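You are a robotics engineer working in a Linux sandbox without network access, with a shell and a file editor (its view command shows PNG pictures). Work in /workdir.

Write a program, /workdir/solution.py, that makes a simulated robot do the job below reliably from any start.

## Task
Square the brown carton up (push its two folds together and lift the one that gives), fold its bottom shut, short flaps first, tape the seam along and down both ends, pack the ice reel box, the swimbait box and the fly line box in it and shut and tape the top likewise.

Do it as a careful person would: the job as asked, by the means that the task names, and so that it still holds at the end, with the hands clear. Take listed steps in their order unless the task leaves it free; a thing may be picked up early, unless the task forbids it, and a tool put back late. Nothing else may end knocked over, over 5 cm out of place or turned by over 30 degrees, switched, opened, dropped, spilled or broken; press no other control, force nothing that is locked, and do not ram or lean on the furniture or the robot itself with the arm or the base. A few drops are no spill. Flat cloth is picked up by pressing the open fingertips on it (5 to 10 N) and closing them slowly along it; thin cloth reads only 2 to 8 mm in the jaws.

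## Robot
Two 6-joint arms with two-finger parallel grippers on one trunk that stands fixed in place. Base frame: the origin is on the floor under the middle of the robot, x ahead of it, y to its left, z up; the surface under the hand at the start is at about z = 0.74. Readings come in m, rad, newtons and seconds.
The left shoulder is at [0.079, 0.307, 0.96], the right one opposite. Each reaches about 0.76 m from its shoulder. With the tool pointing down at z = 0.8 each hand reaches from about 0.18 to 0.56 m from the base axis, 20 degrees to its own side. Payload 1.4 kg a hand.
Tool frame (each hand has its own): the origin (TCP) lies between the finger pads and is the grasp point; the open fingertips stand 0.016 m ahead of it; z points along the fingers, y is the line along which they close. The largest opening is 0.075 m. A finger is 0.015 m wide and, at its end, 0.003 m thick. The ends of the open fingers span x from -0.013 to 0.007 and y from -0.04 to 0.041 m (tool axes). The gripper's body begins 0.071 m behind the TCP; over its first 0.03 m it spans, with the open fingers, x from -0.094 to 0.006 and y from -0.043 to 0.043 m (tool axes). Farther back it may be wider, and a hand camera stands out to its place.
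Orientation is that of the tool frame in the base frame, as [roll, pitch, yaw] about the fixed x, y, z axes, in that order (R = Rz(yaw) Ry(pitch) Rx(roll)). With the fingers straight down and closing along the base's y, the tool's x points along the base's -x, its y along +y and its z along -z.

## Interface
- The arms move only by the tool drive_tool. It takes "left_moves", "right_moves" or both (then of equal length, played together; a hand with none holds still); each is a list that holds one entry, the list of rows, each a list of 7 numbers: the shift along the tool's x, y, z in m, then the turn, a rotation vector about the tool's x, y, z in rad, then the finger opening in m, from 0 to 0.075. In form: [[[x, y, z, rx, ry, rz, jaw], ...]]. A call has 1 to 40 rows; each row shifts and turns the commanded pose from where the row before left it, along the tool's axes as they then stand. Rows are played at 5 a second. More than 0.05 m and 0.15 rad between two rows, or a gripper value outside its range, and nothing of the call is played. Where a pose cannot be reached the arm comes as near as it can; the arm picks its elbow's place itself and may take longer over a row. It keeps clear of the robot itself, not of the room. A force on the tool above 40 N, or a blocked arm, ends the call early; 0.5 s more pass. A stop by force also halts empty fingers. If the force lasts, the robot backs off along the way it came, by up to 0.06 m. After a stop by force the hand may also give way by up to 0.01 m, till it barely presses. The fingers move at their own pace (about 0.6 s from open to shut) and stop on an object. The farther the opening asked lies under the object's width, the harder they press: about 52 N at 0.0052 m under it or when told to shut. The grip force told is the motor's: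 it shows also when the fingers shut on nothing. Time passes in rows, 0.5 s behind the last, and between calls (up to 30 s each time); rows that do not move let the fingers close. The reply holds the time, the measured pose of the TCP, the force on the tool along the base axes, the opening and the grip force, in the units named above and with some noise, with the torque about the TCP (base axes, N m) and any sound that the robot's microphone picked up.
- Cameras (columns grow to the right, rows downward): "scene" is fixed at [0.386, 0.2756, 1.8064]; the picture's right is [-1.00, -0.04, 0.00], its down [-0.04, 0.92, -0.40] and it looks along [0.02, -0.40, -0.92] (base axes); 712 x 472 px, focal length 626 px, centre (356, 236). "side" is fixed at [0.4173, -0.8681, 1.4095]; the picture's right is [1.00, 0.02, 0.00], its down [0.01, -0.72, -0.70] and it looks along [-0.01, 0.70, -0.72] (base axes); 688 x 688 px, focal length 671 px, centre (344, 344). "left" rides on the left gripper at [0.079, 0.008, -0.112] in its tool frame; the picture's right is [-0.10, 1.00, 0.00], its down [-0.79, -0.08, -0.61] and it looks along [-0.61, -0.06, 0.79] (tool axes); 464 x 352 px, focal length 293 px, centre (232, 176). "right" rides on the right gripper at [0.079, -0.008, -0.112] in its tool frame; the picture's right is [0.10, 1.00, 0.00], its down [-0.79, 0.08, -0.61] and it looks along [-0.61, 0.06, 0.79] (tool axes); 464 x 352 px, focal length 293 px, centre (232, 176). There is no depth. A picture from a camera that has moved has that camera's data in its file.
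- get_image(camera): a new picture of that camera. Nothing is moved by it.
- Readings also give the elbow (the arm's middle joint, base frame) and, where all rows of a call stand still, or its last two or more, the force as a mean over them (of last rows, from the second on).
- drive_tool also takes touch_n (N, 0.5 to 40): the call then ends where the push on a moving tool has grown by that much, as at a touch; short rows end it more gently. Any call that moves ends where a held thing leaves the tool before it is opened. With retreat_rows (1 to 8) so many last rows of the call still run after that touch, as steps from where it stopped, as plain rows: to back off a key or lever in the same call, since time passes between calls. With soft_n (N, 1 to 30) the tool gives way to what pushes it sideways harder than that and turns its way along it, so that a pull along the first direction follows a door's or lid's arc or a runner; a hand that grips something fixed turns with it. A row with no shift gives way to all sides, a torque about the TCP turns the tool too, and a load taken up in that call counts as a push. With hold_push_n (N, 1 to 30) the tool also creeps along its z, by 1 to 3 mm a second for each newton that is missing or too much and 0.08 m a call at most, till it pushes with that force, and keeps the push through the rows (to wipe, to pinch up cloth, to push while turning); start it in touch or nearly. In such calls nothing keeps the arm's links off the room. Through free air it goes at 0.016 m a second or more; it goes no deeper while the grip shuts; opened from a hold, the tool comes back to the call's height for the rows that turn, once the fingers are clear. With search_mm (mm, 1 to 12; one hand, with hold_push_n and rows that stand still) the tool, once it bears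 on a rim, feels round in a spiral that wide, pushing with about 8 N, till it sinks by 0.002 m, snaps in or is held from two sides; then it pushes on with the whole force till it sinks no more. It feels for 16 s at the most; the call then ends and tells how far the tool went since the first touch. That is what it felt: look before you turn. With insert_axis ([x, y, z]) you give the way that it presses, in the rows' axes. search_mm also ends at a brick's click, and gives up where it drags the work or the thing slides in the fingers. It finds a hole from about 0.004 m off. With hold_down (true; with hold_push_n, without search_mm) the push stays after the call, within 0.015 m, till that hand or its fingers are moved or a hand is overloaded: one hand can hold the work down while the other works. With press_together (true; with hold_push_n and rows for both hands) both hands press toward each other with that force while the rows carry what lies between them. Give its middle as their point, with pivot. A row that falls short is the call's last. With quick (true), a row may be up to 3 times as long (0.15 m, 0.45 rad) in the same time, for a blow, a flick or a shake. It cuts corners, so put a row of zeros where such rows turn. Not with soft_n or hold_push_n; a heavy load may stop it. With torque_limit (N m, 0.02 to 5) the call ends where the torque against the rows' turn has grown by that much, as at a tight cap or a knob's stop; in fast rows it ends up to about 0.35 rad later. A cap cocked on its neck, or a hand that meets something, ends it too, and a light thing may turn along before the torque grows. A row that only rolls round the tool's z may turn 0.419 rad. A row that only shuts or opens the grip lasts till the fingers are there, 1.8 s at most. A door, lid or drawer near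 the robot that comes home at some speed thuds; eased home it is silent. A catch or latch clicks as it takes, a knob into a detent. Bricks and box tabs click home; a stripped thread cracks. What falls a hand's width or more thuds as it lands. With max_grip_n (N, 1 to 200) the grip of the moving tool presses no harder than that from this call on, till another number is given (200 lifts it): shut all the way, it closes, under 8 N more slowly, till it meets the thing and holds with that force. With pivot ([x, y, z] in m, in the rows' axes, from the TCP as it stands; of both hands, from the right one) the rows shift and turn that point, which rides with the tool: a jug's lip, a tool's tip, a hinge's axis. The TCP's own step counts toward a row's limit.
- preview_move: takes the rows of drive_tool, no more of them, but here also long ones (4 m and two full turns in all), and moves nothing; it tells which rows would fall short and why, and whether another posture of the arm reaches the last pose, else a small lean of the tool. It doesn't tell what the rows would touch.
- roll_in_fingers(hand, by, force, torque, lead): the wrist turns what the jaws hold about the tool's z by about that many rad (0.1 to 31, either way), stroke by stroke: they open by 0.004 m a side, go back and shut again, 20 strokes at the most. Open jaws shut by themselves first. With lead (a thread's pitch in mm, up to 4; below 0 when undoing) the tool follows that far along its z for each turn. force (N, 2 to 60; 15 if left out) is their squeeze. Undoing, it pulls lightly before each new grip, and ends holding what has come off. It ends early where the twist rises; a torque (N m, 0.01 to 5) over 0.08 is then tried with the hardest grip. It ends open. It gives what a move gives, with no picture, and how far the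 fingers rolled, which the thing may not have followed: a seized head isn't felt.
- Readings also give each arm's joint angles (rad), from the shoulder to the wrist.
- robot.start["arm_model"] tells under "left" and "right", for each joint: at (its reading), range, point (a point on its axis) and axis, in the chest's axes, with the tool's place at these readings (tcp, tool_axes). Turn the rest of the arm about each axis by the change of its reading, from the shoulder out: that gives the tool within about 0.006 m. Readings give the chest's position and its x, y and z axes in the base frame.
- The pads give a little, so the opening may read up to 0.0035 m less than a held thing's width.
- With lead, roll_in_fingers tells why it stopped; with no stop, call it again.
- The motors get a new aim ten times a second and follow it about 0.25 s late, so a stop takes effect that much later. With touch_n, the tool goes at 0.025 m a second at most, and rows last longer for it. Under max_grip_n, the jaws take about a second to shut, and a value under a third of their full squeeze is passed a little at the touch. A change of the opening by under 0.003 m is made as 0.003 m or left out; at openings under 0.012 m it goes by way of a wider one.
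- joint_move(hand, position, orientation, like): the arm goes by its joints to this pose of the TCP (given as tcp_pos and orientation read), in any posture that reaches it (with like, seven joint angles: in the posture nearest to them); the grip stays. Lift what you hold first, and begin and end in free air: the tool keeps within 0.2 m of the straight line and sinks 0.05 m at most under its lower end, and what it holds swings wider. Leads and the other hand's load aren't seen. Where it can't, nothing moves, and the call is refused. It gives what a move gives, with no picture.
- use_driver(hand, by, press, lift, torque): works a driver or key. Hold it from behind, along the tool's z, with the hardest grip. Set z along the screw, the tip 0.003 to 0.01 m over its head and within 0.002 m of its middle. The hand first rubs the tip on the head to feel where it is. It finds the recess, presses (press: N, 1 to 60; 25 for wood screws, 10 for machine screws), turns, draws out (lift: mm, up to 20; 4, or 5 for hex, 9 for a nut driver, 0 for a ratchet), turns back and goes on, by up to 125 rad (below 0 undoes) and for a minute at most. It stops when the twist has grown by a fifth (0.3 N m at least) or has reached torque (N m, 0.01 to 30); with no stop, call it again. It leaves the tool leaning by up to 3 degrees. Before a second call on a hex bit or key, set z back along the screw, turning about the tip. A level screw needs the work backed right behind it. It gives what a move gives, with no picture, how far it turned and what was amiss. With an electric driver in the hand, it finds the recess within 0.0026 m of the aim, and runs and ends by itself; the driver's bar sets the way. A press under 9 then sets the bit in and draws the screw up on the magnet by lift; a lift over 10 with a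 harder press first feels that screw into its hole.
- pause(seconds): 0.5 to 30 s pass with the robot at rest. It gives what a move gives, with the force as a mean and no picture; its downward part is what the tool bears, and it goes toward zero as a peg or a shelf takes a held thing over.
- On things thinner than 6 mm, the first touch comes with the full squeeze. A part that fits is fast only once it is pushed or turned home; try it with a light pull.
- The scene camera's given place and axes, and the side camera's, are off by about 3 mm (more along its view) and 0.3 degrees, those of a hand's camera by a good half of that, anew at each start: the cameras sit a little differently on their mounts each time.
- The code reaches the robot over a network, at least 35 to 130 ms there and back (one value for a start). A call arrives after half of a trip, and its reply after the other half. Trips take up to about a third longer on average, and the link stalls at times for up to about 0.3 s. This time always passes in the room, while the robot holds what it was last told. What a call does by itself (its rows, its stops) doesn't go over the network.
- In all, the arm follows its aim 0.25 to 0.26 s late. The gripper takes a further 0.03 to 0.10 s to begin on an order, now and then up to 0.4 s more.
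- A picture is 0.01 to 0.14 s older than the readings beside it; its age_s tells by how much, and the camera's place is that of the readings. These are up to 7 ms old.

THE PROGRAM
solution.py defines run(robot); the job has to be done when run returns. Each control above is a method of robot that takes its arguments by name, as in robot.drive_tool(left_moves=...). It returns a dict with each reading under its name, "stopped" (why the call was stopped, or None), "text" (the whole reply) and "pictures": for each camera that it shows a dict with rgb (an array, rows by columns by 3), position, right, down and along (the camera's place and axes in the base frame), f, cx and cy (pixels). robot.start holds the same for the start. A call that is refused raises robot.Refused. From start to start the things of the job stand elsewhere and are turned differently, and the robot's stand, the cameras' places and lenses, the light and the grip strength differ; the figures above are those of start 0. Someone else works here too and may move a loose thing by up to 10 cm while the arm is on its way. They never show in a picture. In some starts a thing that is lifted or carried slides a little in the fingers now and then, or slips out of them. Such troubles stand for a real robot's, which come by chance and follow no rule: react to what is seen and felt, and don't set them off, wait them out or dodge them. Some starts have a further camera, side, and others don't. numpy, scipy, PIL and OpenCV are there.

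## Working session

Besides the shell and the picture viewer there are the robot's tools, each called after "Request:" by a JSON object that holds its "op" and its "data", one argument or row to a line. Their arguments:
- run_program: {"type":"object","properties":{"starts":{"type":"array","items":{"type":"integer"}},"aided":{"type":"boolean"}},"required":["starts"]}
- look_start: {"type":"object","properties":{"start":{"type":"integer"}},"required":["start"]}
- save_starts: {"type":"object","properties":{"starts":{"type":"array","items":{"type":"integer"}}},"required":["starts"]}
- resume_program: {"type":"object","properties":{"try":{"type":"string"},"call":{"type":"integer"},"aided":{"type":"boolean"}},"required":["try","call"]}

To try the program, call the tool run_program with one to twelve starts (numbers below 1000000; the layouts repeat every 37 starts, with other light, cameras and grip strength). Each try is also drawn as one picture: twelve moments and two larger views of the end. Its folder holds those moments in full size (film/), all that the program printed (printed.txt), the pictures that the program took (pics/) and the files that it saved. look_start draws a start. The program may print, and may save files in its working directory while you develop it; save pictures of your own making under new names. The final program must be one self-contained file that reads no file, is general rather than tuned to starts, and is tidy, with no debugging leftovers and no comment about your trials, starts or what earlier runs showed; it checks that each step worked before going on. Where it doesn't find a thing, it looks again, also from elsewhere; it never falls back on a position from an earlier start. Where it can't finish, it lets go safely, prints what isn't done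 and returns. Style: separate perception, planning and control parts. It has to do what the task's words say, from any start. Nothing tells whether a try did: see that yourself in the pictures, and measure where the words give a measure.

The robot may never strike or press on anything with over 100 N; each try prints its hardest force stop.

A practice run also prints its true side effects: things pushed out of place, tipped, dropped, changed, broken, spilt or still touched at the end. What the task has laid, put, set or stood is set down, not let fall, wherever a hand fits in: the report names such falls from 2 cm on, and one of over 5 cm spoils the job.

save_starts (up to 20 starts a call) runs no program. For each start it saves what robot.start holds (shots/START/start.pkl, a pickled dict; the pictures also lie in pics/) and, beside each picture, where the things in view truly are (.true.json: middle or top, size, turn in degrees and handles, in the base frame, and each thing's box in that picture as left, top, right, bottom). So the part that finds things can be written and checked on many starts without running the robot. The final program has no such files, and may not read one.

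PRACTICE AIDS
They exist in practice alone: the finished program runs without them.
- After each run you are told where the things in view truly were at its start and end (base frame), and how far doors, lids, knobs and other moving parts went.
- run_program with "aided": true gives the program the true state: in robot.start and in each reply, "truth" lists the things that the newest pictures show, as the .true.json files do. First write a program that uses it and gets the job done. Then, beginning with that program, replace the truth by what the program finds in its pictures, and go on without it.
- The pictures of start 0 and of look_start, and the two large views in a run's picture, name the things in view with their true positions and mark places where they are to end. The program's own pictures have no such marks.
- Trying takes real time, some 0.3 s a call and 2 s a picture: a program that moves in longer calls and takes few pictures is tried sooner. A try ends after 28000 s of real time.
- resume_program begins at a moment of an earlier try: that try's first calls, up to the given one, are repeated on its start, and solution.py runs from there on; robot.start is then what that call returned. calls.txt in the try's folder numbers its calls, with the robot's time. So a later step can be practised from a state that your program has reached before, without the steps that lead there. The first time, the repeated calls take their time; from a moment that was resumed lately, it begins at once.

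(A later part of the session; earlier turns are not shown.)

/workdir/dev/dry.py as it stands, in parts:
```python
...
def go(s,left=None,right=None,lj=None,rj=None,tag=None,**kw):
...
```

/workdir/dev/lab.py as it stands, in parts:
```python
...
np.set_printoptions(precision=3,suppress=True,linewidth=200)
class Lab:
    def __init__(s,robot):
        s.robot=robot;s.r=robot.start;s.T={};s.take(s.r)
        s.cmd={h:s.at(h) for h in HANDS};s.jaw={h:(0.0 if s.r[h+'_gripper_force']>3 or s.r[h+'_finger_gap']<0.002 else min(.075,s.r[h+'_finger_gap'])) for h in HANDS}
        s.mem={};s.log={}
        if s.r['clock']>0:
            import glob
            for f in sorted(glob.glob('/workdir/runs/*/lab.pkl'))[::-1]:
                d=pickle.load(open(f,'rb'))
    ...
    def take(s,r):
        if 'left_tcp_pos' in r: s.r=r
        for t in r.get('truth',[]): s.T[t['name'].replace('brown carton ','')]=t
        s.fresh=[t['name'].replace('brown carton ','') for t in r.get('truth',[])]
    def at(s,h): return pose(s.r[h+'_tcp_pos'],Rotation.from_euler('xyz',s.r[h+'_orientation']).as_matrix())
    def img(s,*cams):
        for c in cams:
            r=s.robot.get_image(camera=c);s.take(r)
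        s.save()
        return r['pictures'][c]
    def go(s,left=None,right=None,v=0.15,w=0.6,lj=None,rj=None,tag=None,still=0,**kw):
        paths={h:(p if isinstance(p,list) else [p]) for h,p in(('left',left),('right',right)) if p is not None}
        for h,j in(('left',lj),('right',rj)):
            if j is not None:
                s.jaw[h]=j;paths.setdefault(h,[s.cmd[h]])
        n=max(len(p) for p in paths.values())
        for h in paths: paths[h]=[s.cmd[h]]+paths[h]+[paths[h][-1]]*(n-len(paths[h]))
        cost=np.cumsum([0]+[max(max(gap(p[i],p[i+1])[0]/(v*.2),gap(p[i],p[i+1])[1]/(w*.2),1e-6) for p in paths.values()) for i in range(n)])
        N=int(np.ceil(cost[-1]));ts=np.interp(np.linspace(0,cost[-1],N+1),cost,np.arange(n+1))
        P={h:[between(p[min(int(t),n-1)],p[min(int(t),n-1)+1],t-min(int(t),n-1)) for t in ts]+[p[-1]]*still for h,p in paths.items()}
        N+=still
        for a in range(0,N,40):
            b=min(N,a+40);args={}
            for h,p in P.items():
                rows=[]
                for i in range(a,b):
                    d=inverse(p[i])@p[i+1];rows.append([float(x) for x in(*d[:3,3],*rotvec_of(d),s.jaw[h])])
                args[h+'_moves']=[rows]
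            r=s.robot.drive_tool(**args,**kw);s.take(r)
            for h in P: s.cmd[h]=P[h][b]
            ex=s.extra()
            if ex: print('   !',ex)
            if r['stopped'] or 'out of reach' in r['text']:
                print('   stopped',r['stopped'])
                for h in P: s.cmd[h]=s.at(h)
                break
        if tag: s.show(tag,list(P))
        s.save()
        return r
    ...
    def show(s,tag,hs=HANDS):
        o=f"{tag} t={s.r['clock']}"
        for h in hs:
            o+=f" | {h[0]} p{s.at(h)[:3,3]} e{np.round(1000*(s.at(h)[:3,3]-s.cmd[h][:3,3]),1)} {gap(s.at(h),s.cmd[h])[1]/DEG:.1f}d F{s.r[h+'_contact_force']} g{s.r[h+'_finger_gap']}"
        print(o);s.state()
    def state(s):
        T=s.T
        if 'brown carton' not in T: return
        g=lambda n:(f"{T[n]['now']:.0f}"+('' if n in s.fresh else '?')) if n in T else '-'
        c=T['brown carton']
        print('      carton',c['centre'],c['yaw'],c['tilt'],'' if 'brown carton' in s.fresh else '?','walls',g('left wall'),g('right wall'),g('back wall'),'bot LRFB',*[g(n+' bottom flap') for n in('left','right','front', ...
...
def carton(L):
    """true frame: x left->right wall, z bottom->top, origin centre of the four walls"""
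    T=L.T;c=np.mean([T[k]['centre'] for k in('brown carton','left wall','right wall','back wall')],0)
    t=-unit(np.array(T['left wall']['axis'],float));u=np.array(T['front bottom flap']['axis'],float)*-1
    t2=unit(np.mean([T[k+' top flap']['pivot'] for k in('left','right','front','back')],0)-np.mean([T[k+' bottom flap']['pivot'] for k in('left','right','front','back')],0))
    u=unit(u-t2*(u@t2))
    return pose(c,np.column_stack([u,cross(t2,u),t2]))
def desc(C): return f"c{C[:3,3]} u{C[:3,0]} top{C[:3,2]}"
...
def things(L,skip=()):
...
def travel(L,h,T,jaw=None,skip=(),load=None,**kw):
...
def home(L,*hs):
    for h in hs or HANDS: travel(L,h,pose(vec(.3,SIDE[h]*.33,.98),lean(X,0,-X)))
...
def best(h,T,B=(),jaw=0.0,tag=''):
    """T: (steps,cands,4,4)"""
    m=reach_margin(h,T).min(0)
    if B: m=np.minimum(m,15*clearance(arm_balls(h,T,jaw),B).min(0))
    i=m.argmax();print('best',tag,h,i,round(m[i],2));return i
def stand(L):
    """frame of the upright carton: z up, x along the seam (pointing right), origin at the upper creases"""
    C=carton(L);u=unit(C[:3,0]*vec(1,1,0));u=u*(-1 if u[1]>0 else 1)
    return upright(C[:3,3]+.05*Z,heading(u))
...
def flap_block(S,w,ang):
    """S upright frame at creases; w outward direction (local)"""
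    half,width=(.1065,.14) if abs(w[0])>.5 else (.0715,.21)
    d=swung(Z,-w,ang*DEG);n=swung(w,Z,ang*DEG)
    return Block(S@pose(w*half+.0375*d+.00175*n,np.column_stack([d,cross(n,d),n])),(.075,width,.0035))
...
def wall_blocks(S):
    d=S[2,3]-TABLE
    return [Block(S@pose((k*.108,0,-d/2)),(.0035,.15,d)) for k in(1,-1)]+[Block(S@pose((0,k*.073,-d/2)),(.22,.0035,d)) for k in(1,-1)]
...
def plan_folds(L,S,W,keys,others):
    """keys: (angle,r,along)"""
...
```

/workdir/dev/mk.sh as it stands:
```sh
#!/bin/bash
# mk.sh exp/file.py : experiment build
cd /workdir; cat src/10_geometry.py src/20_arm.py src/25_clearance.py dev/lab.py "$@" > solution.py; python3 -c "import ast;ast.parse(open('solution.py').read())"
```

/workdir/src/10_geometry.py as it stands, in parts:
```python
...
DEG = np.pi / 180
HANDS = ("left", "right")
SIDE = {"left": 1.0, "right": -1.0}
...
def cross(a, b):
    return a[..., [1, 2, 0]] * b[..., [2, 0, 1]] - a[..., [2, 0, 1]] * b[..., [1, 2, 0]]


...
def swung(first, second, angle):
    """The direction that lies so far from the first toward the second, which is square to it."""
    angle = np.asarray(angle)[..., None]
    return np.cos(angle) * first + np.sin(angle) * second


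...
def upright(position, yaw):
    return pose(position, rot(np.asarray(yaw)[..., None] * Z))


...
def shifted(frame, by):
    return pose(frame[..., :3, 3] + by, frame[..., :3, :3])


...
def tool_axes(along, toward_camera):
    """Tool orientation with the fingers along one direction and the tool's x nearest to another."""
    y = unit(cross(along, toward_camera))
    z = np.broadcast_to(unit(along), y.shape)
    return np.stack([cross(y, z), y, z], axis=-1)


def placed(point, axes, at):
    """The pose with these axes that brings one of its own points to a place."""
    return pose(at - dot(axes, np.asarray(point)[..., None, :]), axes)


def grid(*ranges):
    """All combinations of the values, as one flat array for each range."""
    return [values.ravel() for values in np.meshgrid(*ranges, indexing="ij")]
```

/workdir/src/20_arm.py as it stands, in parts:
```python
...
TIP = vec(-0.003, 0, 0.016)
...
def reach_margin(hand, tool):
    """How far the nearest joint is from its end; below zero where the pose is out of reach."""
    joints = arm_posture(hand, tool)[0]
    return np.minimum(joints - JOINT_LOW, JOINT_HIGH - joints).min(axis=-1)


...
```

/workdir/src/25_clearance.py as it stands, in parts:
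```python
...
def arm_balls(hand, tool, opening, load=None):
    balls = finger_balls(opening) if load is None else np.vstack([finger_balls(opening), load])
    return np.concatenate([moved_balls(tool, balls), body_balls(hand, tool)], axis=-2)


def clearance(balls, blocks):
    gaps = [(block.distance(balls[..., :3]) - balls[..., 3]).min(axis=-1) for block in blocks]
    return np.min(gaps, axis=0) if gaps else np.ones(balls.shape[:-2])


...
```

View /workdir/v/sd.jpg

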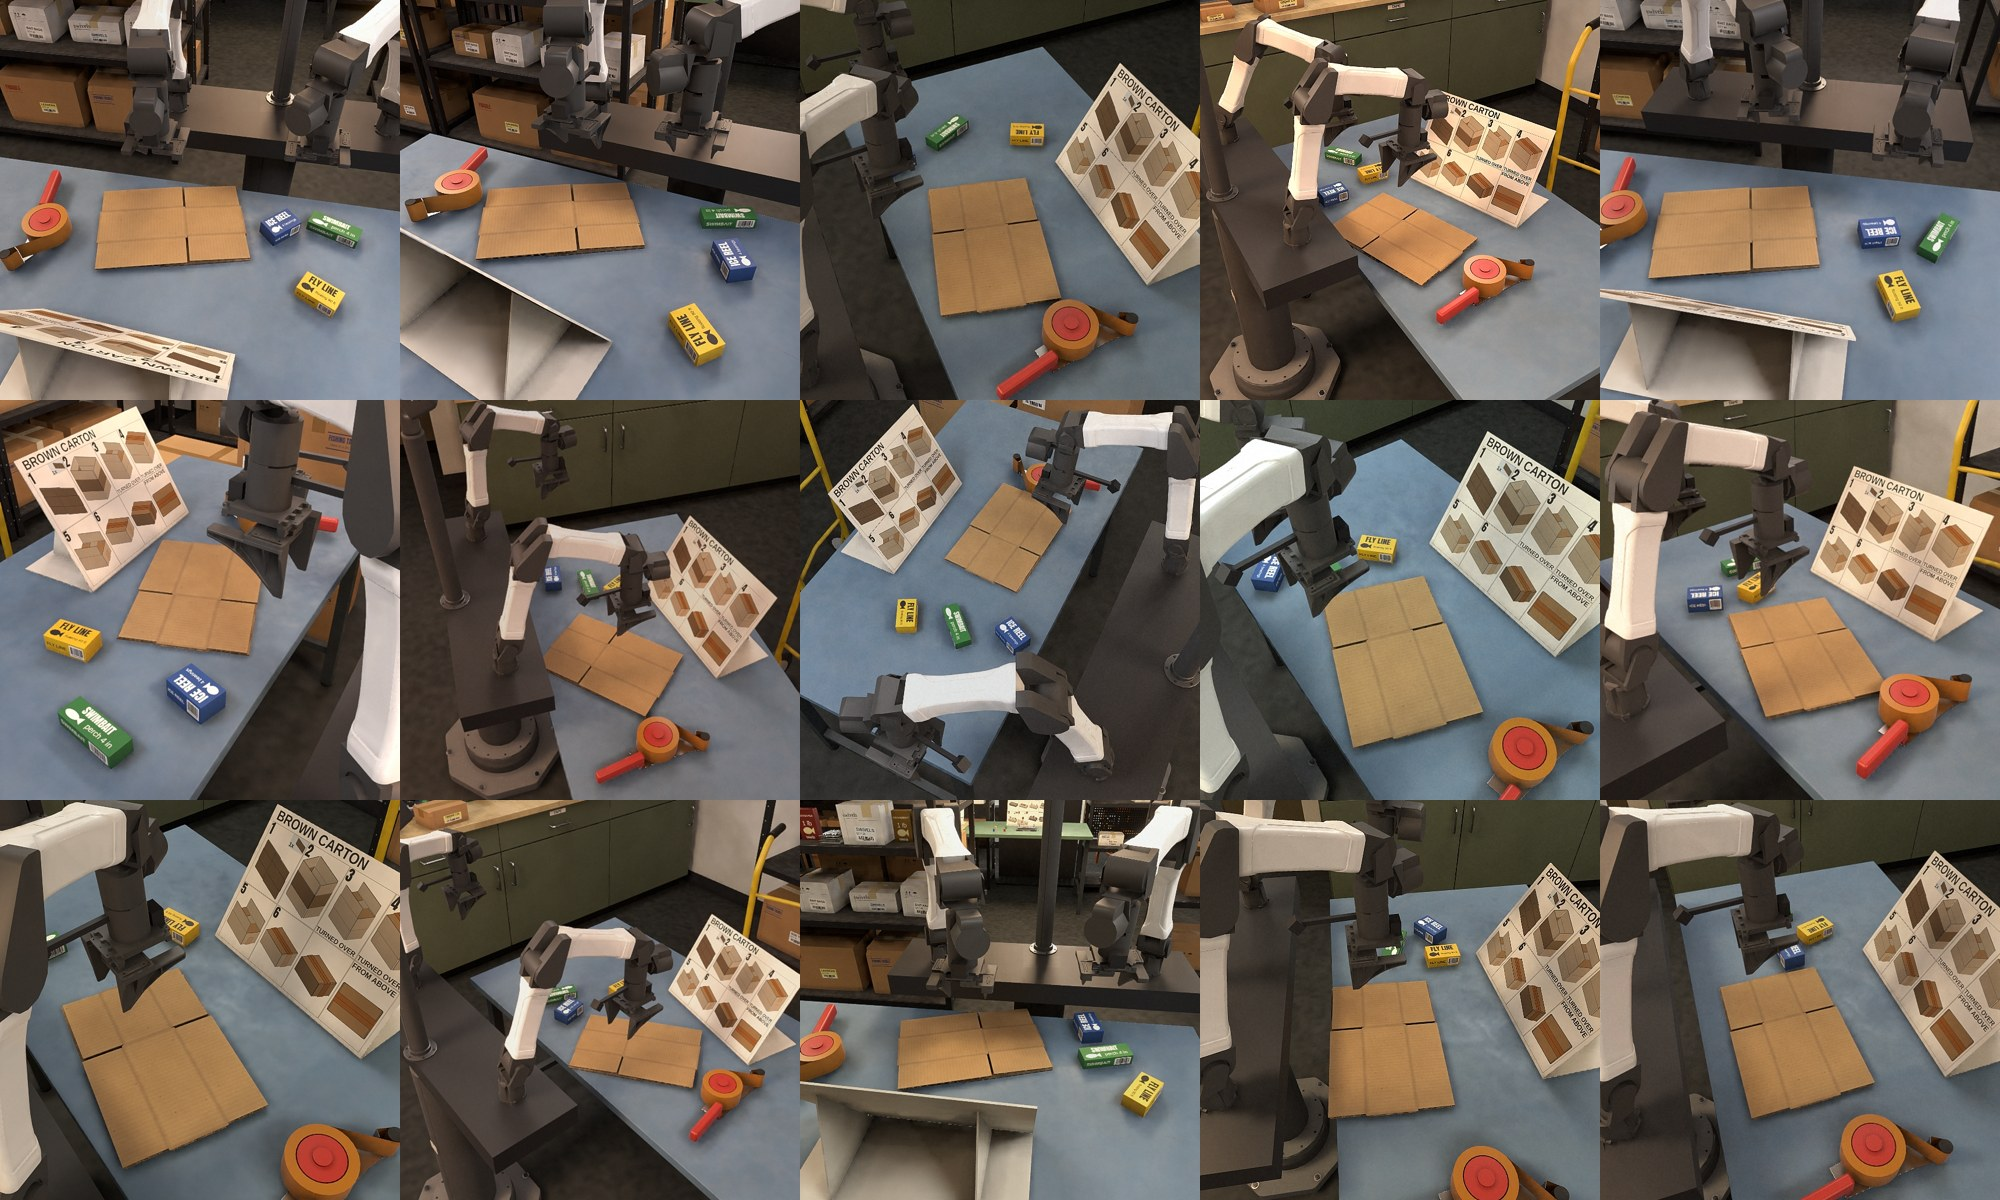

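```bash
cd /workdir && cat > exp/f5.py <<'E'
def run(robot):
    L=Lab(robot);L.img('side');S=stand(L);print(desc(S))
    L.go(**{h:shifted(L.cmd[h],.05*Z) for h in HANDS});home(L)
    P=plan_folds(L,S,{'left':Y,'right':-Y},[(0,.055,0),(30,.055,.01),(60,.05,.03),(90,.045,.045)],[flap_block(S,w,80) for w in(X,-X)])
    for h in HANDS: travel(L,h,P(h,0,.025),0.0)
    for a0,a1 in((0,8),(8,15),(15,30),(30,45),(45,60),(60,75),(75,90),(90,100),(100,110),(110,90),(90,60),(60,20)):
        L.go(**{h:[P(h,a) for a in np.linspace(a0,a1,4)] for h in HANDS},v=.05,still=3);print(a1,L.r['left_contact_force'],L.r['right_contact_force']);L.state()
        if a1 in(30,110,20):L.img('side')
        if L.r['stopped'] or np.linalg.norm(L.r['left_contact_force'])>25:break
E
dev/mk.sh exp/f5.py && python3 dev/dry.py 023
```

```text
state 226.8 15
c[ 0.457 -0.092  0.916] u[ 0.697 -0.717  0.   ] top[0. 0. 1.]
  spacing None 0.019
pair  0.12 0.083 0.12 0.12
[array([ 70., 300., 150.]), array([70., 80., 30.])]
8 [0, 0, 0] [0, 0, 0]
15 [0, 0, 0] [0, 0, 0]
30 [0, 0, 0] [0, 0, 0]
45 [0, 0, 0] [0, 0, 0]
60 [0, 0, 0] [0, 0, 0]
75 [0, 0, 0] [0, 0, 0]
90 [0, 0, 0] [0, 0, 0]
100 [0, 0, 0] [0, 0, 0]
110 [0, 0, 0] [0, 0, 0]
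90 [0, 0, 0] [0, 0, 0]
60 [0, 0, 0] [0, 0, 0]
20 [0, 0, 0] [0, 0, 0]
```

Request:
{"op": "resume_program", "data": {
  "try": "023_start5",
  "call": 105,
  "aided": true
}}

```text
start 5: the program ran to its end; ended at 260 s after 21 calls; force stops 0; side effects: order carton back bottom is still touched; order carton front bottom is still touched; picture: runs/024_start5/film.png
truly, at the start (base frame, m): brown carton middle [0.411, -0.037, 0.742], turned -76.0 degrees; ice reel box middle [0.404, 0.22, 0.76], turned -75.0 degrees; brown carton inside top [0.367, -0.048, 0.818], turned -76.0 degrees; swimbait box middle [0.392, 0.356, 0.755], turned 152.0 degrees; fly line box middle [0.561, 0.262, 0.757], turned 23.0 degrees; brown carton left bottom flap middle [0.32, -0.024, 0.748], turned to 0.0 degrees (shut 90.0, open 0.0); brown carton front bottom flap middle [0.325, -0.059, 0.742], turned to 0.0 degrees (shut 90.0, open 0.0); brown carton left wall middle [0.402, -0.003, 0.748], turned to 2.0 degrees (shut 90.0, open 0.0); brown carton back bottom flap middle [0.362, -0.205, 0.751], turned to 0.0 degrees (shut 90.0, open 0.0); brown carton left top flap middle [0.484, 0.018, 0.748], turned to 0.0 degrees (shut 90.0, open 0.0); brown carton back wall middle [0.448, -0.183, 0.751], turned to 178.0 degrees (shut 90.0, open 0.0); brown carton right bottom flap middle [0.374, -0.238, 0.744], turned to -0.0 degrees (shut 90.0, open 0.0); brown carton front top flap middle [0.497, -0.015, 0.742], turned to 0.0 degrees (shut 90.0, open 0.0); brown carton right wall middle [0.456, -0.217, 0.744], turned to 2.0 degrees (shut 90.0, open 0.0); brown carton back top flap middle [0.534, -0.161, 0.751], turned to 0.0 degrees (shut 90.0, open 0.0);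 brown carton right top flap middle [0.539, -0.196, 0.744], turned to -0.0 degrees (shut 90.0, open 0.0)
truly, at the end (base frame, m): brown carton middle [0.416, -0.158, 0.866], turned -30.0 degrees; ice reel box middle [0.404, 0.22, 0.76], turned -75.0 degrees; swimbait box middle [0.392, 0.356, 0.755], turned 152.0 degrees; fly line box middle [0.561, 0.262, 0.757], turned 23.0 degrees; brown carton front bottom flap middle [0.421, -0.15, 0.954], turned to 14.4 degrees (shut 90.0, open 0.0); brown carton back bottom flap middle [0.489, -0.036, 0.954], turned to 16.8 degrees (shut 90.0, open 0.0); brown carton back wall middle [0.495, -0.026, 0.866], turned to 90.6 degrees (shut 90.0, open 0.0); brown carton left bottom flap middle [0.391, -0.055, 0.919], turned to 80.9 degrees (shut 90.0, open 0.0); brown carton right bottom flap middle [0.52, -0.129, 0.919], turned to 82.1 degrees (shut 90.0, open 0.0); brown carton left wall middle [0.359, -0.036, 0.866], turned to 89.4 degrees (shut 90.0, open 0.0); brown carton right wall middle [0.552, -0.149, 0.866], turned to 89.4 degrees (shut 90.0, open 0.0); brown carton front top flap middle [0.417, -0.158, 0.778], turned to 1.0 degrees (shut 90.0, open 0.0); brown carton back top flap middle [0.495, -0.027, 0.778], turned to 1.1 degrees (shut 90.0, open 0.0); brown carton left top flap middle [0.36, -0.036, 0.782], turned to 1.0 degrees (shut 90.0, open 0.0); brown carton right top flap middle [0.552, -0.149, 0.782], turned to -0.0 degrees (shut 90.0, open 0.0); carton leaflet middle [0.727, -0.041, 0.873], turned -91.0 degrees
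truly, parts that move: brown carton left bottom flap turns from 90 (shut) to 0 (open) degrees: 0 at the start, 0 to 142 on the way, 80.9 at the end; brown carton front bottom flap turns from 90 (shut) to 0 (open) degrees: 0 at the start, 0 to 22.5 on the way, 14.4 at the end; brown carton left wall turns from 90 (shut) to 0 (open) degrees: 2 at the start, 2 to 89.9 on the way, 89.4 at the end; brown carton back bottom flap turns from 90 (shut) to 0 (open) degrees: 0 at the start, 0 to 22.2 on the way, 16.8 at the end; brown carton left top flap turns from 90 (shut) to 0 (open) degrees: 0 at the start, 0 to 1 on the way, 1 at the end; brown carton back wall turns from 90 (shut) to 0 (open) degrees: 178 at the start, 90.1 to 178 on the way, 90.6 at the end; brown carton right bottom flap turns from 90 (shut) to 0 (open) degrees: -0 at the start, -0 to 134.1 on the way, 82.1 at the end; brown carton front top flap turns from 90 (shut) to 0 (open) degrees: 0 at the start, 0 to 3.2 on the way, 1 at the end
c[ 0.457 -0.092  0.916] u[ 0.697 -0.717  0.   ] top[0. 0. 1.]
pair  0.12 0.083 0.12 0.12
[array([ 70., 300., 150.]), array([70., 80., 30.])]
8 [1.8, 1.6, -1.3] [-3.3, -1.8, -0.2]
      carton [0.398, -0.151, 0.866] -44.0 90  walls 88 88 92 bot LRFB 80 78 7 3 top 1 -0 0 1
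15 [3.1, 2.7, -1.3] [-3.4, -2.7, 0.3]
      carton [0.4, -0.151, 0.866] -44.0 90  walls 89 89 91 bot LRFB 80 78 10 7 top 1 -0 0 1
30 [5.5, 5.5, 0.5] [-6.9, -5.6, 2.3]
      carton [0.409, -0.151, 0.866] -42.0 90  walls 90 90 90 bot LRFB 80 78 15 12 top 1 -0 0 2
45 [9.2, 8.3, 2.1] [-9.6, -7.8, 3.7]
      carton [0.42, -0.151, 0.866] -37.0 90  walls 90 90 90 bot LRFB 81 78 16 13 top 1 -0 0 2
60 [10.9, 9.7, 4.1] [-11.0, -7.9, 6.0]
      carton [0.43, -0.153, 0.866] -31.0 90  walls 90 90 90 bot LRFB 81 79 16 14 top 1 -0 -0 1
75 [8.3, 8.8, 4.7] [-9.9, -8.2, 7.6]
      carton [0.441, -0.158, 0.866] -23.0 90  walls 90 90 90 bot LRFB 81 79 16 15 top 1 -0 0 1
90 [6.6, 9.1, 4.1] [-9.5, -8.5, 9.6]
      carton [0.449, -0.162, 0.866] -19.0 90  walls 90 90 90 bot LRFB 81 80 17 16 top 1 -0 0 2
100 [9.2, 10.4, 4.5] [-9.5, -10.0, 11.0]
      carton [0.449, -0.163, 0.866] -19.0 90  walls 90 90 90 bot LRFB 81 80 18 18 top 1 -0 0 2
110 [9.0, 13.7, 3.4] [-10.0, -11.5, 11.7]
      carton [0.45, -0.163, 0.866] -19.0 90  walls 90 90 90 bot LRFB 81 81 19 19 top 1 -0 0 2
90 [5.8, 8.0, 4.8] [-5.2, -6.9, 9.2]
      carton [0.449, -0.164, 0.866] -19.0 90  walls 90 90 90 bot LRFB 82 82 20 20 top 1 -0 1 1
60 [1.6, 12.4, 3.6] [2.0, -11.6, 6.9]
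      carton [0.448, -0.167, 0.866] -19.0 90  walls 90 90 90 bot LRFB 82 82 22 22 top 1 -0 3 -1
20 [0.3, 1.5, 0.9] [0.6, -2.4, 0.5]
      carton [0.416, -0.158, 0.866] -30.0 90  walls 89 89 91 bot LRFB 81 82 14 17 top 1 -0 1 1
```

```bash
cd /workdir && cat > exp/f6.py <<'E'
def straddle(L,h,S,w,B):
    t,c=grid(np.arange(-45,46,3)*DEG,[-1,1]);a=cross(Z,w)
    R=tool_axes(swung(-Z,a,t),c[:,None]*a);best=None
    for off in(-.02,-.01,0,.01,.02):
        P=lambda R,jaw,z,off=off:S@placed(TIP,R,w*(.112-jaw/2)+z*Z+off*a)
        T=np.array([P(R,.055,z) for z in(.04,0,-.04)]);m=np.minimum(reach_margin(h,T).min(0),25*clearance(arm_balls(h,T,.055),B).min(0))
        i=m.argmax()
        if best is None or m[i]>best[0]:best=(m[i],t[i]/DEG,c[i],off,lambda jaw,z,P=P,R=R[i]:P(R,jaw,z))
    print(h,best[:4]);return best[4]
def run(robot):
    L=Lab(robot);L.img('side');S=stand(L);print(desc(S))
    L.go(**{h:shifted(L.cmd[h],.05*Z) for h in HANDS});home(L)
    B=things(L,('carton',))+[flap_block(S,w,0) for w in(Y,-Y)]+wall_blocks(S)[2:]
    for h,w,seq in(('left',-X,((.055,0),(.055,25),(.035,0),(.035,25),(.028,0),(.022,0),(.015,0))),('right',X,((.03,3),(.03,3),(.03,25),(.026,3)))):
        P=straddle(L,h,S,w,B);J=lambda j:{h[0]+'j':j};n=('left' if L.T['left wall']['centre'][1]*SIDE[h]>L.T['right wall']['centre'][1]*SIDE[h] else 'right')+' bottom flap'
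        travel(L,h,P(.055,.10),.055,max_grip_n=25);L.go(**{h:P(.055,.03)})
        for jaw,hold in seq:
            L.go(**{h:P(.055,-.04)},v=.06)
            for j in np.arange(.045,jaw,-.01):L.go(**{h:P(j,-.04)},**J(j))
            L.go(**{h:P(jaw,-.04)},**J(jaw),still=2)
            if hold:L.take(robot.pause(seconds=hold))
            a=L.T[n]['now'];o=(L.r[h+'_finger_gap'],L.r[h+'_gripper_force'],L.r[h+'_contact_force'])
            if jaw==.022:L.img('side')
            L.go(**{h:P(.055,-.04)},**J(.055));L.go(**{h:P(.055,.03)},v=.1);L.img('side');print(h,jaw,hold,o,a,'->',L.T[n]['now'])
        L.go(**{h:P(.055,.10)});home(L,h)
    L.img('side');L.state()
E
dev/mk.sh exp/f6.py && python3 dev/dry.py 023 | grep -v '\->'
```

```text
state 226.8 15
c[ 0.457 -0.092  0.916] u[ 0.697 -0.717  0.   ] top[0. 0. 1.]
  spacing None 0.019
left (np.float64(-0.2928539640192358), np.float64(-14.999999999999998), np.int64(-1), -0.02)
GOAL MARGIN left -0.5334304637134061no path left 0.12091489460354393 0.023310789034541094
```

```bash
cd /workdir && cat >> dev/lab.py <<'E'
def move_open(L,S,D):
    res=[]
    for h in HANDS:
      for w in(X,-X,Y,-Y):
        a,c=grid(np.arange(-45,46,5)*DEG,[-1,1]);t=cross(Z,w)
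        G=placed(TIP,tool_axes(swung(-Z,t,a),c[:,None]*t),w*(.108 if w[0] else .073)+.04*Z)
        m=reach_margin(h,np.array([F@G for F in(shifted(S,.06*Z),S,D,shifted(D,.06*Z))])).min(0);i=m.argmax();res.append((m[i],h,tuple(w),a[i]/DEG,c[i],G[i]))
    r=max(res,key=lambda r:r[0]);print(r[:5]);h=r[1];G=r[5];J=lambda j:{h[0]+'j':j}
    travel(L,h,shifted(S@G,.06*Z),.04)
    L.go(**{h:S@G},v=.08);L.go(**J(0),still=5,max_grip_n=25)
    L.go(**{h:shifted(D@G,.004*Z)},v=.05,w=.3,tag='moved');print(desc(carton(L)))
    L.go(**{h:D@G},v=.05);L.go(**J(.04),still=3);L.go(**{h:shifted(D@G,.06*Z)},v=.08);home(L,h)
def straddle(L,h,S,w,B):
    t,c=grid(np.arange(-45,46,3)*DEG,[-1,1]);a=cross(Z,w)
    R=tool_axes(swung(-Z,a,t),c[:,None]*a);best=None
    for off in(-.02,-.01,0,.01,.02):
        P=lambda R,jaw,z,off=off:S@placed(TIP,R,w*(.112-jaw/2)+z*Z+off*a)
        T=np.array([P(R,.055,z) for z in(.085,0,-.04)]);m=np.minimum(reach_margin(h,T).min(0),25*clearance(arm_balls(h,T,.055),B).min(0))
        i=m.argmax()
        if best is None or m[i]>best[0]:best=(m[i],t[i]/DEG,c[i],off,lambda jaw,z,P=P,R=R[i]:P(R,jaw,z))
    print(h,np.round(best[:4],2));return best[4]
E
cat > exp/f6.py <<'E'
def run(robot):
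    L=Lab(robot);L.img('side');S=stand(L);print(desc(S))
    D=upright((.37,-.0,S[2,3]),-85*DEG);move_open(L,S,D);L.img('side');S=stand(L) if L.r['clock'] else D;print(desc(S))
    longs=[flap_block(S,w,0) for w in(Y,-Y)]
    P=plan_folds(L,S,{'left':-X,'right':X},[(0,.055,0),(45,.055,0),(90,.05,0),(115,.045,0)],longs)
    for h in HANDS: travel(L,h,P(h,0,.025),0.0)
    L.go(**{h:[P(h,a) for a in np.linspace(0,120,13)] for h in HANDS},v=.06,still=3,tag='120')
    L.go(**{h:[P(h,a) for a in np.linspace(120,30,7)]+[P(h,30,.03)] for h in HANDS},v=.08,tag='back');home(L);L.img('side');S=stand(L) if L.r['clock'] else D
    B=things(L,('carton',))+[flap_block(S,w,0) for w in(Y,-Y)]+wall_blocks(S)[2:]
    for h,w,seq in(('left',-X,((.055,0),(.055,25),(.035,0),(.035,25),(.028,0),(.022,0),(.015,0))),('right',X,((.03,3),(.03,3),(.03,25),(.026,3)))):
        P=straddle(L,h,S,w,B);J=lambda j:{h[0]+'j':j};n=('left' if L.T['left wall']['centre'][1]*SIDE[h]>L.T['right wall']['centre'][1]*SIDE[h] else 'right')+' bottom flap'
        travel(L,h,P(.055,.085),.055,max_grip_n=25);L.go(**{h:P(.055,.03)},v=.06)
        for jaw,hold in seq:
            L.go(**{h:P(.055,-.04)},v=.06)
            for j in np.arange(.045,jaw,-.01):L.go(**{h:P(j,-.04)},**J(j))
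            L.go(**{h:P(jaw,-.04)},**J(jaw),still=2)
            if hold:L.take(robot.pause(seconds=hold))
            a=L.T[n]['now'];o=(L.r[h+'_finger_gap'],L.r[h+'_gripper_force'],L.r[h+'_contact_force'])
            if jaw==.022:L.img('side')
            L.go(**{h:P(.055,-.04)},**J(.055));L.go(**{h:P(.055,.03)},v=.1);L.img('side');print(h,jaw,hold,o,a,'->',L.T[n]['now'])
        L.go(**{h:P(.055,.085)});home(L,h)
    L.img('side');L.state()
E
dev/mk.sh exp/f6.py && grep -n "^5[01] " runs/020_start5/calls.txt; python3 - <<'E'
import pickle
d=pickle.load(open('/workdir/runs/020_start5/lab.pkl','rb'));print([(i,k[0]) for i,k in enumerate(d)])
E
```

```text
50:50 92.8 s drive_tool
51:51 92.9 s get_image
[(0, 67.3), (1, 71.1), (2, 72.5), (3, 76.5), (4, 79.5), (5, 81.5), (6, 85.7), (7, 86.5), (8, 88.2), (9, 89.6), (10, 92.8), (11, 95.7), (12, 97.7), (13, 99.3), (14, 101.0), (15, 102.6), (16, 105.1), (17, 106.2), (18, 108.8), (19, 111.1), (20, 114.3), (21, 116.1), (22, 117.7), (23, 120.7), (24, 121.7), (25, 123.5)]
```

```bash
cd /workdir && python3 dev/dry.py 020 10 | grep -v '\->'
```

```text
state 92.8 26
c[ 0.437 -0.083  0.916] u[ 0.51 -0.86  0.  ] top[0. 0. 1.]
(np.float64(0.8554132337302469), 'right', (np.float64(1.0), np.float64(0.0), np.float64(0.0)), np.float64(45.0), np.int64(-1))
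c[ 0.437 -0.083  0.866] u[ 0.51 -0.86  0.  ] top[ 0.  0. -1.]
c[ 0.37  -0.     0.916] u[ 0.087 -0.996  0.   ] top[0. 0. 1.]
pair  0.44 0.08 0.44 0.45
[array([ 30., 320., 240.]), array([ 30.,  40., 300.])]
left [  0.16 -12.     1.     0.02]
right [ 0.18 12.   -1.   -0.02]
```

Request:
{"op": "resume_program", "data": {
  "try": "020_start5",
  "call": 50,
  "aided": true
}}

```text
start 5: the program ran to its end; ended at 316 s after 106 calls; force stops 5, the hardest at 53 N; side effects: none; picture: runs/025_start5/film.png
truly, at the start (base frame, m): brown carton middle [0.411, -0.037, 0.742], turned -76.0 degrees; ice reel box middle [0.404, 0.22, 0.76], turned -75.0 degrees; brown carton inside top [0.367, -0.048, 0.818], turned -76.0 degrees; swimbait box middle [0.392, 0.356, 0.755], turned 152.0 degrees; fly line box middle [0.561, 0.262, 0.757], turned 23.0 degrees; brown carton left bottom flap middle [0.32, -0.024, 0.748], turned to 0.0 degrees (shut 90.0, open 0.0); brown carton front bottom flap middle [0.325, -0.059, 0.742], turned to 0.0 degrees (shut 90.0, open 0.0); brown carton left wall middle [0.402, -0.003, 0.748], turned to 2.0 degrees (shut 90.0, open 0.0); brown carton back bottom flap middle [0.362, -0.205, 0.751], turned to 0.0 degrees (shut 90.0, open 0.0); brown carton left top flap middle [0.484, 0.018, 0.748], turned to 0.0 degrees (shut 90.0, open 0.0); brown carton back wall middle [0.448, -0.183, 0.751], turned to 178.0 degrees (shut 90.0, open 0.0); brown carton right bottom flap middle [0.374, -0.238, 0.744], turned to -0.0 degrees (shut 90.0, open 0.0); brown carton front top flap middle [0.497, -0.015, 0.742], turned to 0.0 degrees (shut 90.0, open 0.0); brown carton right wall middle [0.456, -0.217, 0.744], turned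 to 2.0 degrees (shut 90.0, open 0.0); brown carton back top flap middle [0.534, -0.161, 0.751], turned to 0.0 degrees (shut 90.0, open 0.0); brown carton right top flap middle [0.539, -0.196, 0.744], turned to -0.0 degrees (shut 90.0, open 0.0)
truly, at the end (base frame, m): brown carton middle [0.293, 0.107, 0.866], turned -103.0 degrees; ice reel box middle [0.416, 0.245, 0.76], turned -69.0 degrees; swimbait box middle [0.392, 0.356, 0.755], turned 152.0 degrees; fly line box middle [0.561, 0.262, 0.757], turned 23.0 degrees; brown carton left bottom flap middle [0.382, 0.16, 0.921], turned to 77.3 degrees (shut 90.0, open 0.0); brown carton left wall middle [0.392, 0.196, 0.866], turned to 87.2 degrees (shut 90.0, open 0.0); brown carton front bottom flap middle [0.293, 0.107, 0.955], turned to -1.3 degrees (shut 90.0, open 0.0); brown carton left top flap middle [0.392, 0.195, 0.781], turned to 1.5 degrees (shut 90.0, open 0.0); red tape gun middle [0.412, -0.398, 0.769], turned 10.0 degrees; brown carton back bottom flap middle [0.441, 0.066, 0.955], turned to 0.5 degrees (shut 90.0, open 0.0); brown carton front top flap middle [0.293, 0.107, 0.778], turned to -0.8 degrees (shut 90.0, open 0.0); brown carton back wall middle [0.442, 0.066, 0.866], turned to 92.8 degrees (shut 90.0, open 0.0); brown carton right bottom flap middle [0.351, 0.006, 0.937], turned to 52.0 degrees (shut 90.0, open 0.0); brown carton right wall middle [0.343, -0.023, 0.866], turned to 87.2 degrees (shut 90.0, open 0.0); brown carton back top flap middle [0.437, 0.067, 0.778], turned to 6.6 degrees (shut 90.0, open 0.0); brown carton right top flap middle [0.342, -0.023, 0.781], turned to -1.4 degrees (shut 90.0, open 0.0)
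truly, parts that move: brown carton left bottom flap turns from 90 (shut) to 0 (open) degrees: 0 at the start, 0 to 139.3 on the way, 77.3 at the end; brown carton front bottom flap turns from 90 (shut) to 0 (open) degrees: 0 at the start, -1.5 to 0.2 on the way, -1.3 at the end; brown carton left wall turns from 90 (shut) to 0 (open) degrees: 2 at the start, 2 to 88.6 on the way, 87.2 at the end; brown carton back bottom flap turns from 90 (shut) to 0 (open) degrees: 0 at the start, -4.2 to 2.2 on the way, 0.5 at the end; brown carton left top flap turns from 90 (shut) to 0 (open) degrees: 0 at the start, 0 to 2.2 on the way, 1.5 at the end; brown carton back wall turns from 90 (shut) to 0 (open) degrees: 178 at the start, 91.4 to 178 on the way, 92.8 at the end; brown carton right bottom flap turns from 90 (shut) to 0 (open) degrees: -0 at the start, -0 to 101.7 on the way, 52 at the end; brown carton front top flap turns from 90 (shut) to 0 (open) degrees: 0 at the start, -1.7 to 0.6 on the way, -0.8 at the end
.     0.02]
left 0.055 0 (0.0546, 0.1, [-0.1, 0.1, 0.9]) 138.7 -> 77.7
left 0.055 25 (0.0546, 0.1, [-0.3, -0.7, 1.5]) 130.9 -> 77.7
left 0.035 0 (0.036, 0.1, [-0.4, -0.9, -0.2]) 123.9 -> 77.7
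left 0.035 25 (0.0346, 0.1, [-0.4, 0.1, -0.2]) 106.2 -> 77.7
left 0.028 0 (0.0276, 0.1, [-0.6, -1.1, 0.6]) 89.4 -> 84.6
left 0.022 0 (0.0213, 0.0, [1.6, -0.6, 1.1]) 84.9 -> 77.7
left 0.015 0 (0.015, 0.1, [0.0, 0.3, 0.4]) 89.1 -> 77.7
right [ 0.18 12.   -1.   -0.02]
   ! ['stopped in row 6 (right hand): the force on the tool passed its limit at 53 N (the readings are from after the stop); the commanded pose is now the measured one']
   stopped stopped in row 6 (right hand): the force on the tool passed its limit at 53 N (the readings are from after the stop); the commanded pose is now the measured one
   ! ['stopped in row 2 (right hand): the force on the tool passed its limit at 46 N (the readings are from after the stop); the commanded pose is now the measured one']
   stopped stopped in row 2 (right hand): the force on the tool passed its limit at 46 N (the readings are from after the stop); the commanded pose is now the measured one
   ! ['stopped in row 2 (right hand): the force on the tool passed its limit at 53 N (the readings are from after the stop); the commanded pose is now the measured one']
   stopped stopped in row 2 (right hand): the force on the tool passed its limit at 53 N (the readings are from after the stop); the commanded pose is now the measured one
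   ! ['stopped in row 3 (right hand): the force on the tool passed its limit at 47 N (the readings are from after the stop); the commanded pose is now the measured one']
   stopped stopped in row 3 (right hand): the force on the tool passed its limit at 47 N (the readings are from after the stop); the commanded pose is now the measured one
   ! ['stopped in row 2 (right hand): the force on the tool passed its limit at 46 N (the readings are from after the stop); the commanded pose is now the measured one']
   stopped stopped in row 2 (right hand): the force on the tool passed its limit at 46 N (the readings are from after the stop); the commanded pose is now the measured one
right 0.03 3 (0.0302, 0.3, [-1.6, -2.8, 11.9]) 73.8 -> 52.1
right 0.03 3 (0.0298, 0.0, [1.3, 1.5, -0.7]) 52.0 -> 52.0
right 0.03 25 (0.0298, 0.0, [-0.1, 0.8, 0.2]) 52.0 -> 52.0
right 0.026 3 (0.0257, 0.1, [-1.4, -0.8, 0.0]) 52.0 -> 52.0
      carton [0.293, 0.107, 0.866] -103.0 90  walls 87 87 93 bot LRFB 77 52 -1 0 top 2 -1 -1 7
```

```bash
cd /workdir && head -20 runs/025_start5/printed.txt; ls runs/025_start5/pics | grep png | tr '\n' ' '
```

```text
c[ 0.437 -0.083  0.916] u[ 0.51 -0.86  0.  ] top[0. 0. 1.]
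(np.float64(0.8554132337302469), 'right', (np.float64(1.0), np.float64(0.0), np.float64(0.0)), np.float64(45.0), np.int64(-1))
moved t=106.5 | r p[ 0.368 -0.109  0.97 ] e[ 1.8 -0.4  1.1] 0.3d F[-0.7, -0.6, 0.5] g0.003
      carton [0.272, -0.011, 0.868] -74.0 91  walls 84 84 96 bot LRFB 1 2 0 0 top 1 -0 1 0
c[0.348 0.002 0.867] u[ 0.271 -0.963 -0.002] top[-0.015 -0.003 -1.   ]
c[0.349 0.002 0.916] u[ 0.271 -0.963  0.   ] top[0. 0. 1.]
pair  0.44 0.08 0.45 0.44
[array([ 30., 340., 240.]), array([ 30.,  60., 300.])]
120 t=120.5 | l p[0.325 0.066 0.916] e[3.9 0.6 3.4] 1.3d F[0.3, -0.3, 3.6] g0.0 | r p[ 0.362 -0.065  0.918] e[3.3 1.9 4.3] 1.4d F[0.2, 0.7, 3.4] g0.0006
      carton [0.276, -0.017, 0.866] -75.0 90  walls 88 88 92 bot LRFB 104 102 -2 -2 top 1 -0 0 2
back t=122.6 | l p[0.311 0.111 0.995] e[ 2.3 -0.3  0.2] 0.5d F[0.9, -0.8, 1.1] g0.0 | r p[ 0.374 -0.113  0.995] e[ 1.7 -0.4  0.9] 0.4d F[0.5, 1.2, 0.1] g0.0008
      carton [0.275, -0.017, 0.866] -75.0 90  walls 87 87 93 bot LRFB 54 52 -2 -2 top 1 -0 0 2
left [  0.15 -12.     1.     0.02]
left 0.055 0 (0.0546, 0.1, [-0.1, 0.1, 0.9]) 138.7 -> 77.7
left 0.055 25 (0.0546, 0.1, [-0.3, -0.7, 1.5]) 130.9 -> 77.7
left 0.035 0 (0.036, 0.1, [-0.4, -0.9, -0.2]) 123.9 -> 77.7
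left 0.035 25 (0.0346, 0.1, [-0.4, 0.1, -0.2]) 106.2 -> 77.7
left 0.028 0 (0.0276, 0.1, [-0.6, -1.1, 0.6]) 89.4 -> 84.6
left 0.022 0 (0.0213, 0.0, [1.6, -0.6, 1.1]) 84.9 -> 77.7
left 0.015 0 (0.015, 0.1, [0.0, 0.3, 0.4]) 89.1 -> 77.7
072_side.png 084_side.png 092_side.png 101_side.png 108_side.png 115_side.png 123_side.png 131_side.png 137_side.png 140_side.png 149_side.png 163_side.png 171_side.png 181_side.png 189_side.png 193_side.png 
```

View /workdir/runs/025_start5/film.png

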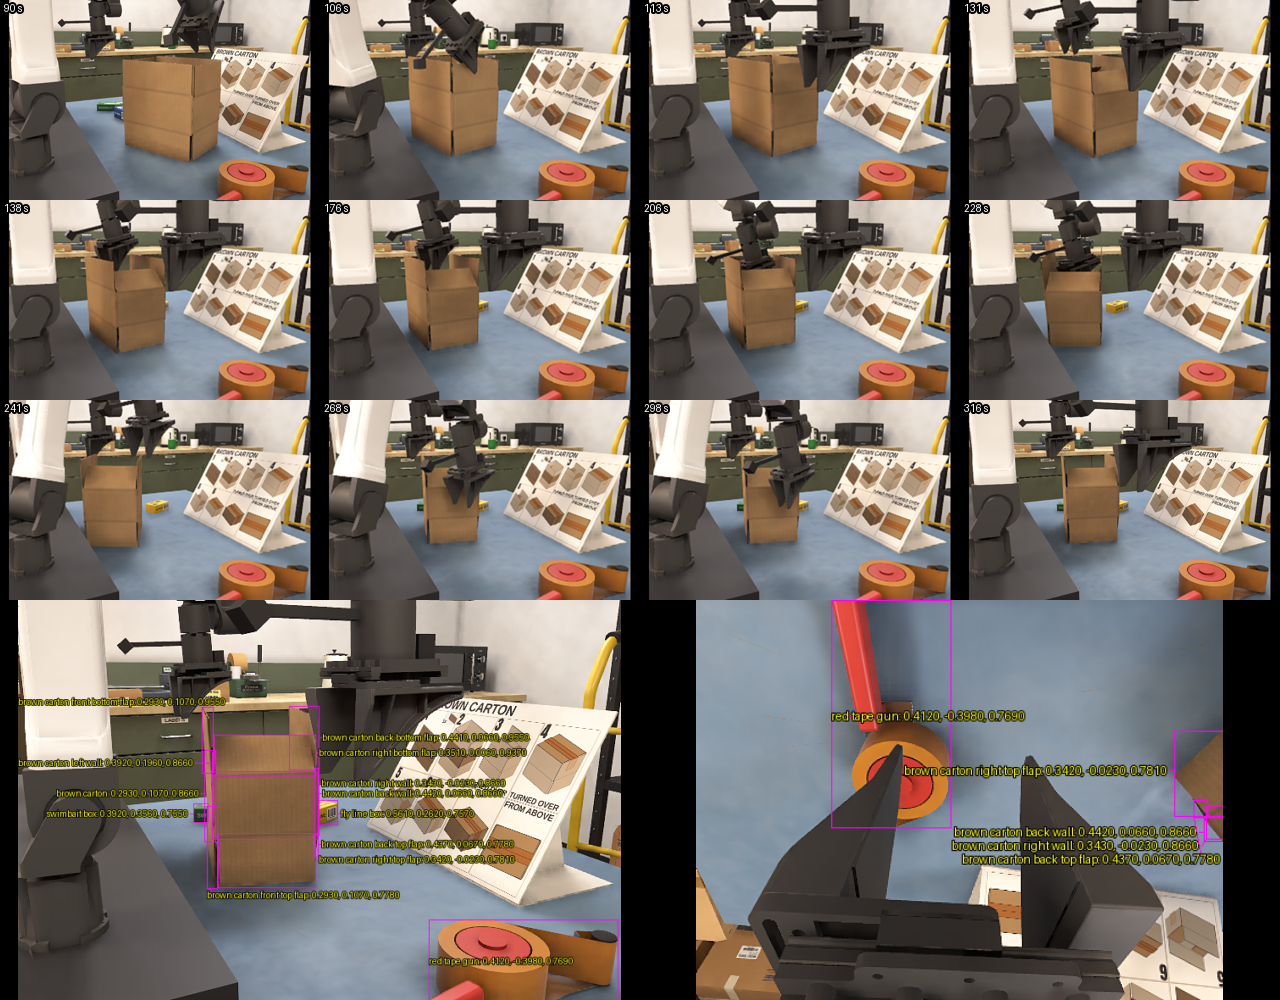

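```bash
cd /workdir && sed -n '60,68p' runs/025_start5/calls.txt | tr '\n' ';'; python3 - <<'E'
import re
s=open('/workdir/dev/lab.py').read()
s=s.replace("P=lambda R,jaw,z,off=off:S@placed(TIP,R,w*(.112-jaw/2)+z*Z+off*a)","P=lambda R,jaw,z,off=off:S@placed(TIP,R,w*(.112-jaw/2+max(jaw-.045,0)*.5)+z*Z+off*a)")
s=s.replace("T=np.array([P(R,.055,z) for z in(.085,0,-.04)]);m=np.minimum(reach_margin(h,T).min(0),25*clearance(arm_balls(h,T,.055),B).min(0))","T=np.array([P(R,.068,z) for z in(.085,0,-.04)]);m=np.minimum(reach_margin(h,T).min(0),25*clearance(arm_balls(h,T,.068),B).min(0))")
s=s.replace("""                for h in P: s.cmd[h]=s.at(h)
                break""","""                for h in P: s.cmd[h]=s.at(h)
                if 'touch_n' not in kw: s.show('ABORT');s.img('side');raise Abort()
                break""")
s=s.replace("class Lab:","class Abort(Exception): pass\nclass Lab:")
open('/workdir/dev/lab.py','w').write(s)
E
cat > dev/tail.py <<'E'
_run=run
def run(robot):
    try:_run(robot)
    except Abort: print('aborted')
E
sed -i 's#"$@" > solution.py#"$@" dev/tail.py > solution.py#' dev/mk.sh
cat > exp/f7.py <<'E'
def run(robot):
    L=Lab(robot);L.img('side');S=stand(L);print(desc(S))
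    B=things(L,('carton',))+[flap_block(S,w,0) for w in(Y,-Y)]+wall_blocks(S)[2:]
    for h,w,seq in(('left',-X,((.04,0),(.033,0),(.033,10),(.026,0),(.02,0),(.014,0))),('right',X,((.028,3),(.028,3),(.028,25)))):
        S=stand(L);P=straddle(L,h,S,w,B);J=lambda j:{h[0]+'j':j};n=('left' if L.T['left wall']['centre'][1]*SIDE[h]>L.T['right wall']['centre'][1]*SIDE[h] else 'right')+' bottom flap'
        travel(L,h,P(.068,.085),.068,max_grip_n=25);L.go(**{h:P(.068,.03)},v=.06)
        for jaw,hold in seq:
            L.go(**{h:P(.068,-.04)},v=.06);a0=L.T[n]['now']
            if jaw==seq[0][0]:L.img('side',h)
            for j in np.arange(.055,jaw,-.012):L.go(**{h:P(j,-.04)},**J(j))
            L.go(**{h:P(jaw,-.04)},**J(jaw),still=2)
            if hold:L.take(robot.pause(seconds=hold))
            a=L.T[n]['now'];o=(L.r[h+'_finger_gap'],L.r[h+'_gripper_force'],L.r[h+'_contact_force'])
            if jaw==.02:L.img('side')
            L.go(**{h:P(.068,-.04)},**J(.068));L.go(**{h:P(.068,.03)},v=.1);L.img('side');print(h,jaw,hold,o,a0,a,'->',L.T[n]['now'],L.T['brown carton']['centre'])
        L.go(**{h:P(.068,.085)});home(L,h)
    L.img('side');L.state()
E
dev/mk.sh exp/f7.py
```

```text
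60 112.9 s get_image;61 115.0 s drive_tool;62 116.9 s drive_tool;63 120.5 s drive_tool;64 122.6 s drive_tool;65 124.4 s drive_tool;66 126.2 s drive_tool;67 126.3 s get_image;68 130.8 s drive_tool;
```

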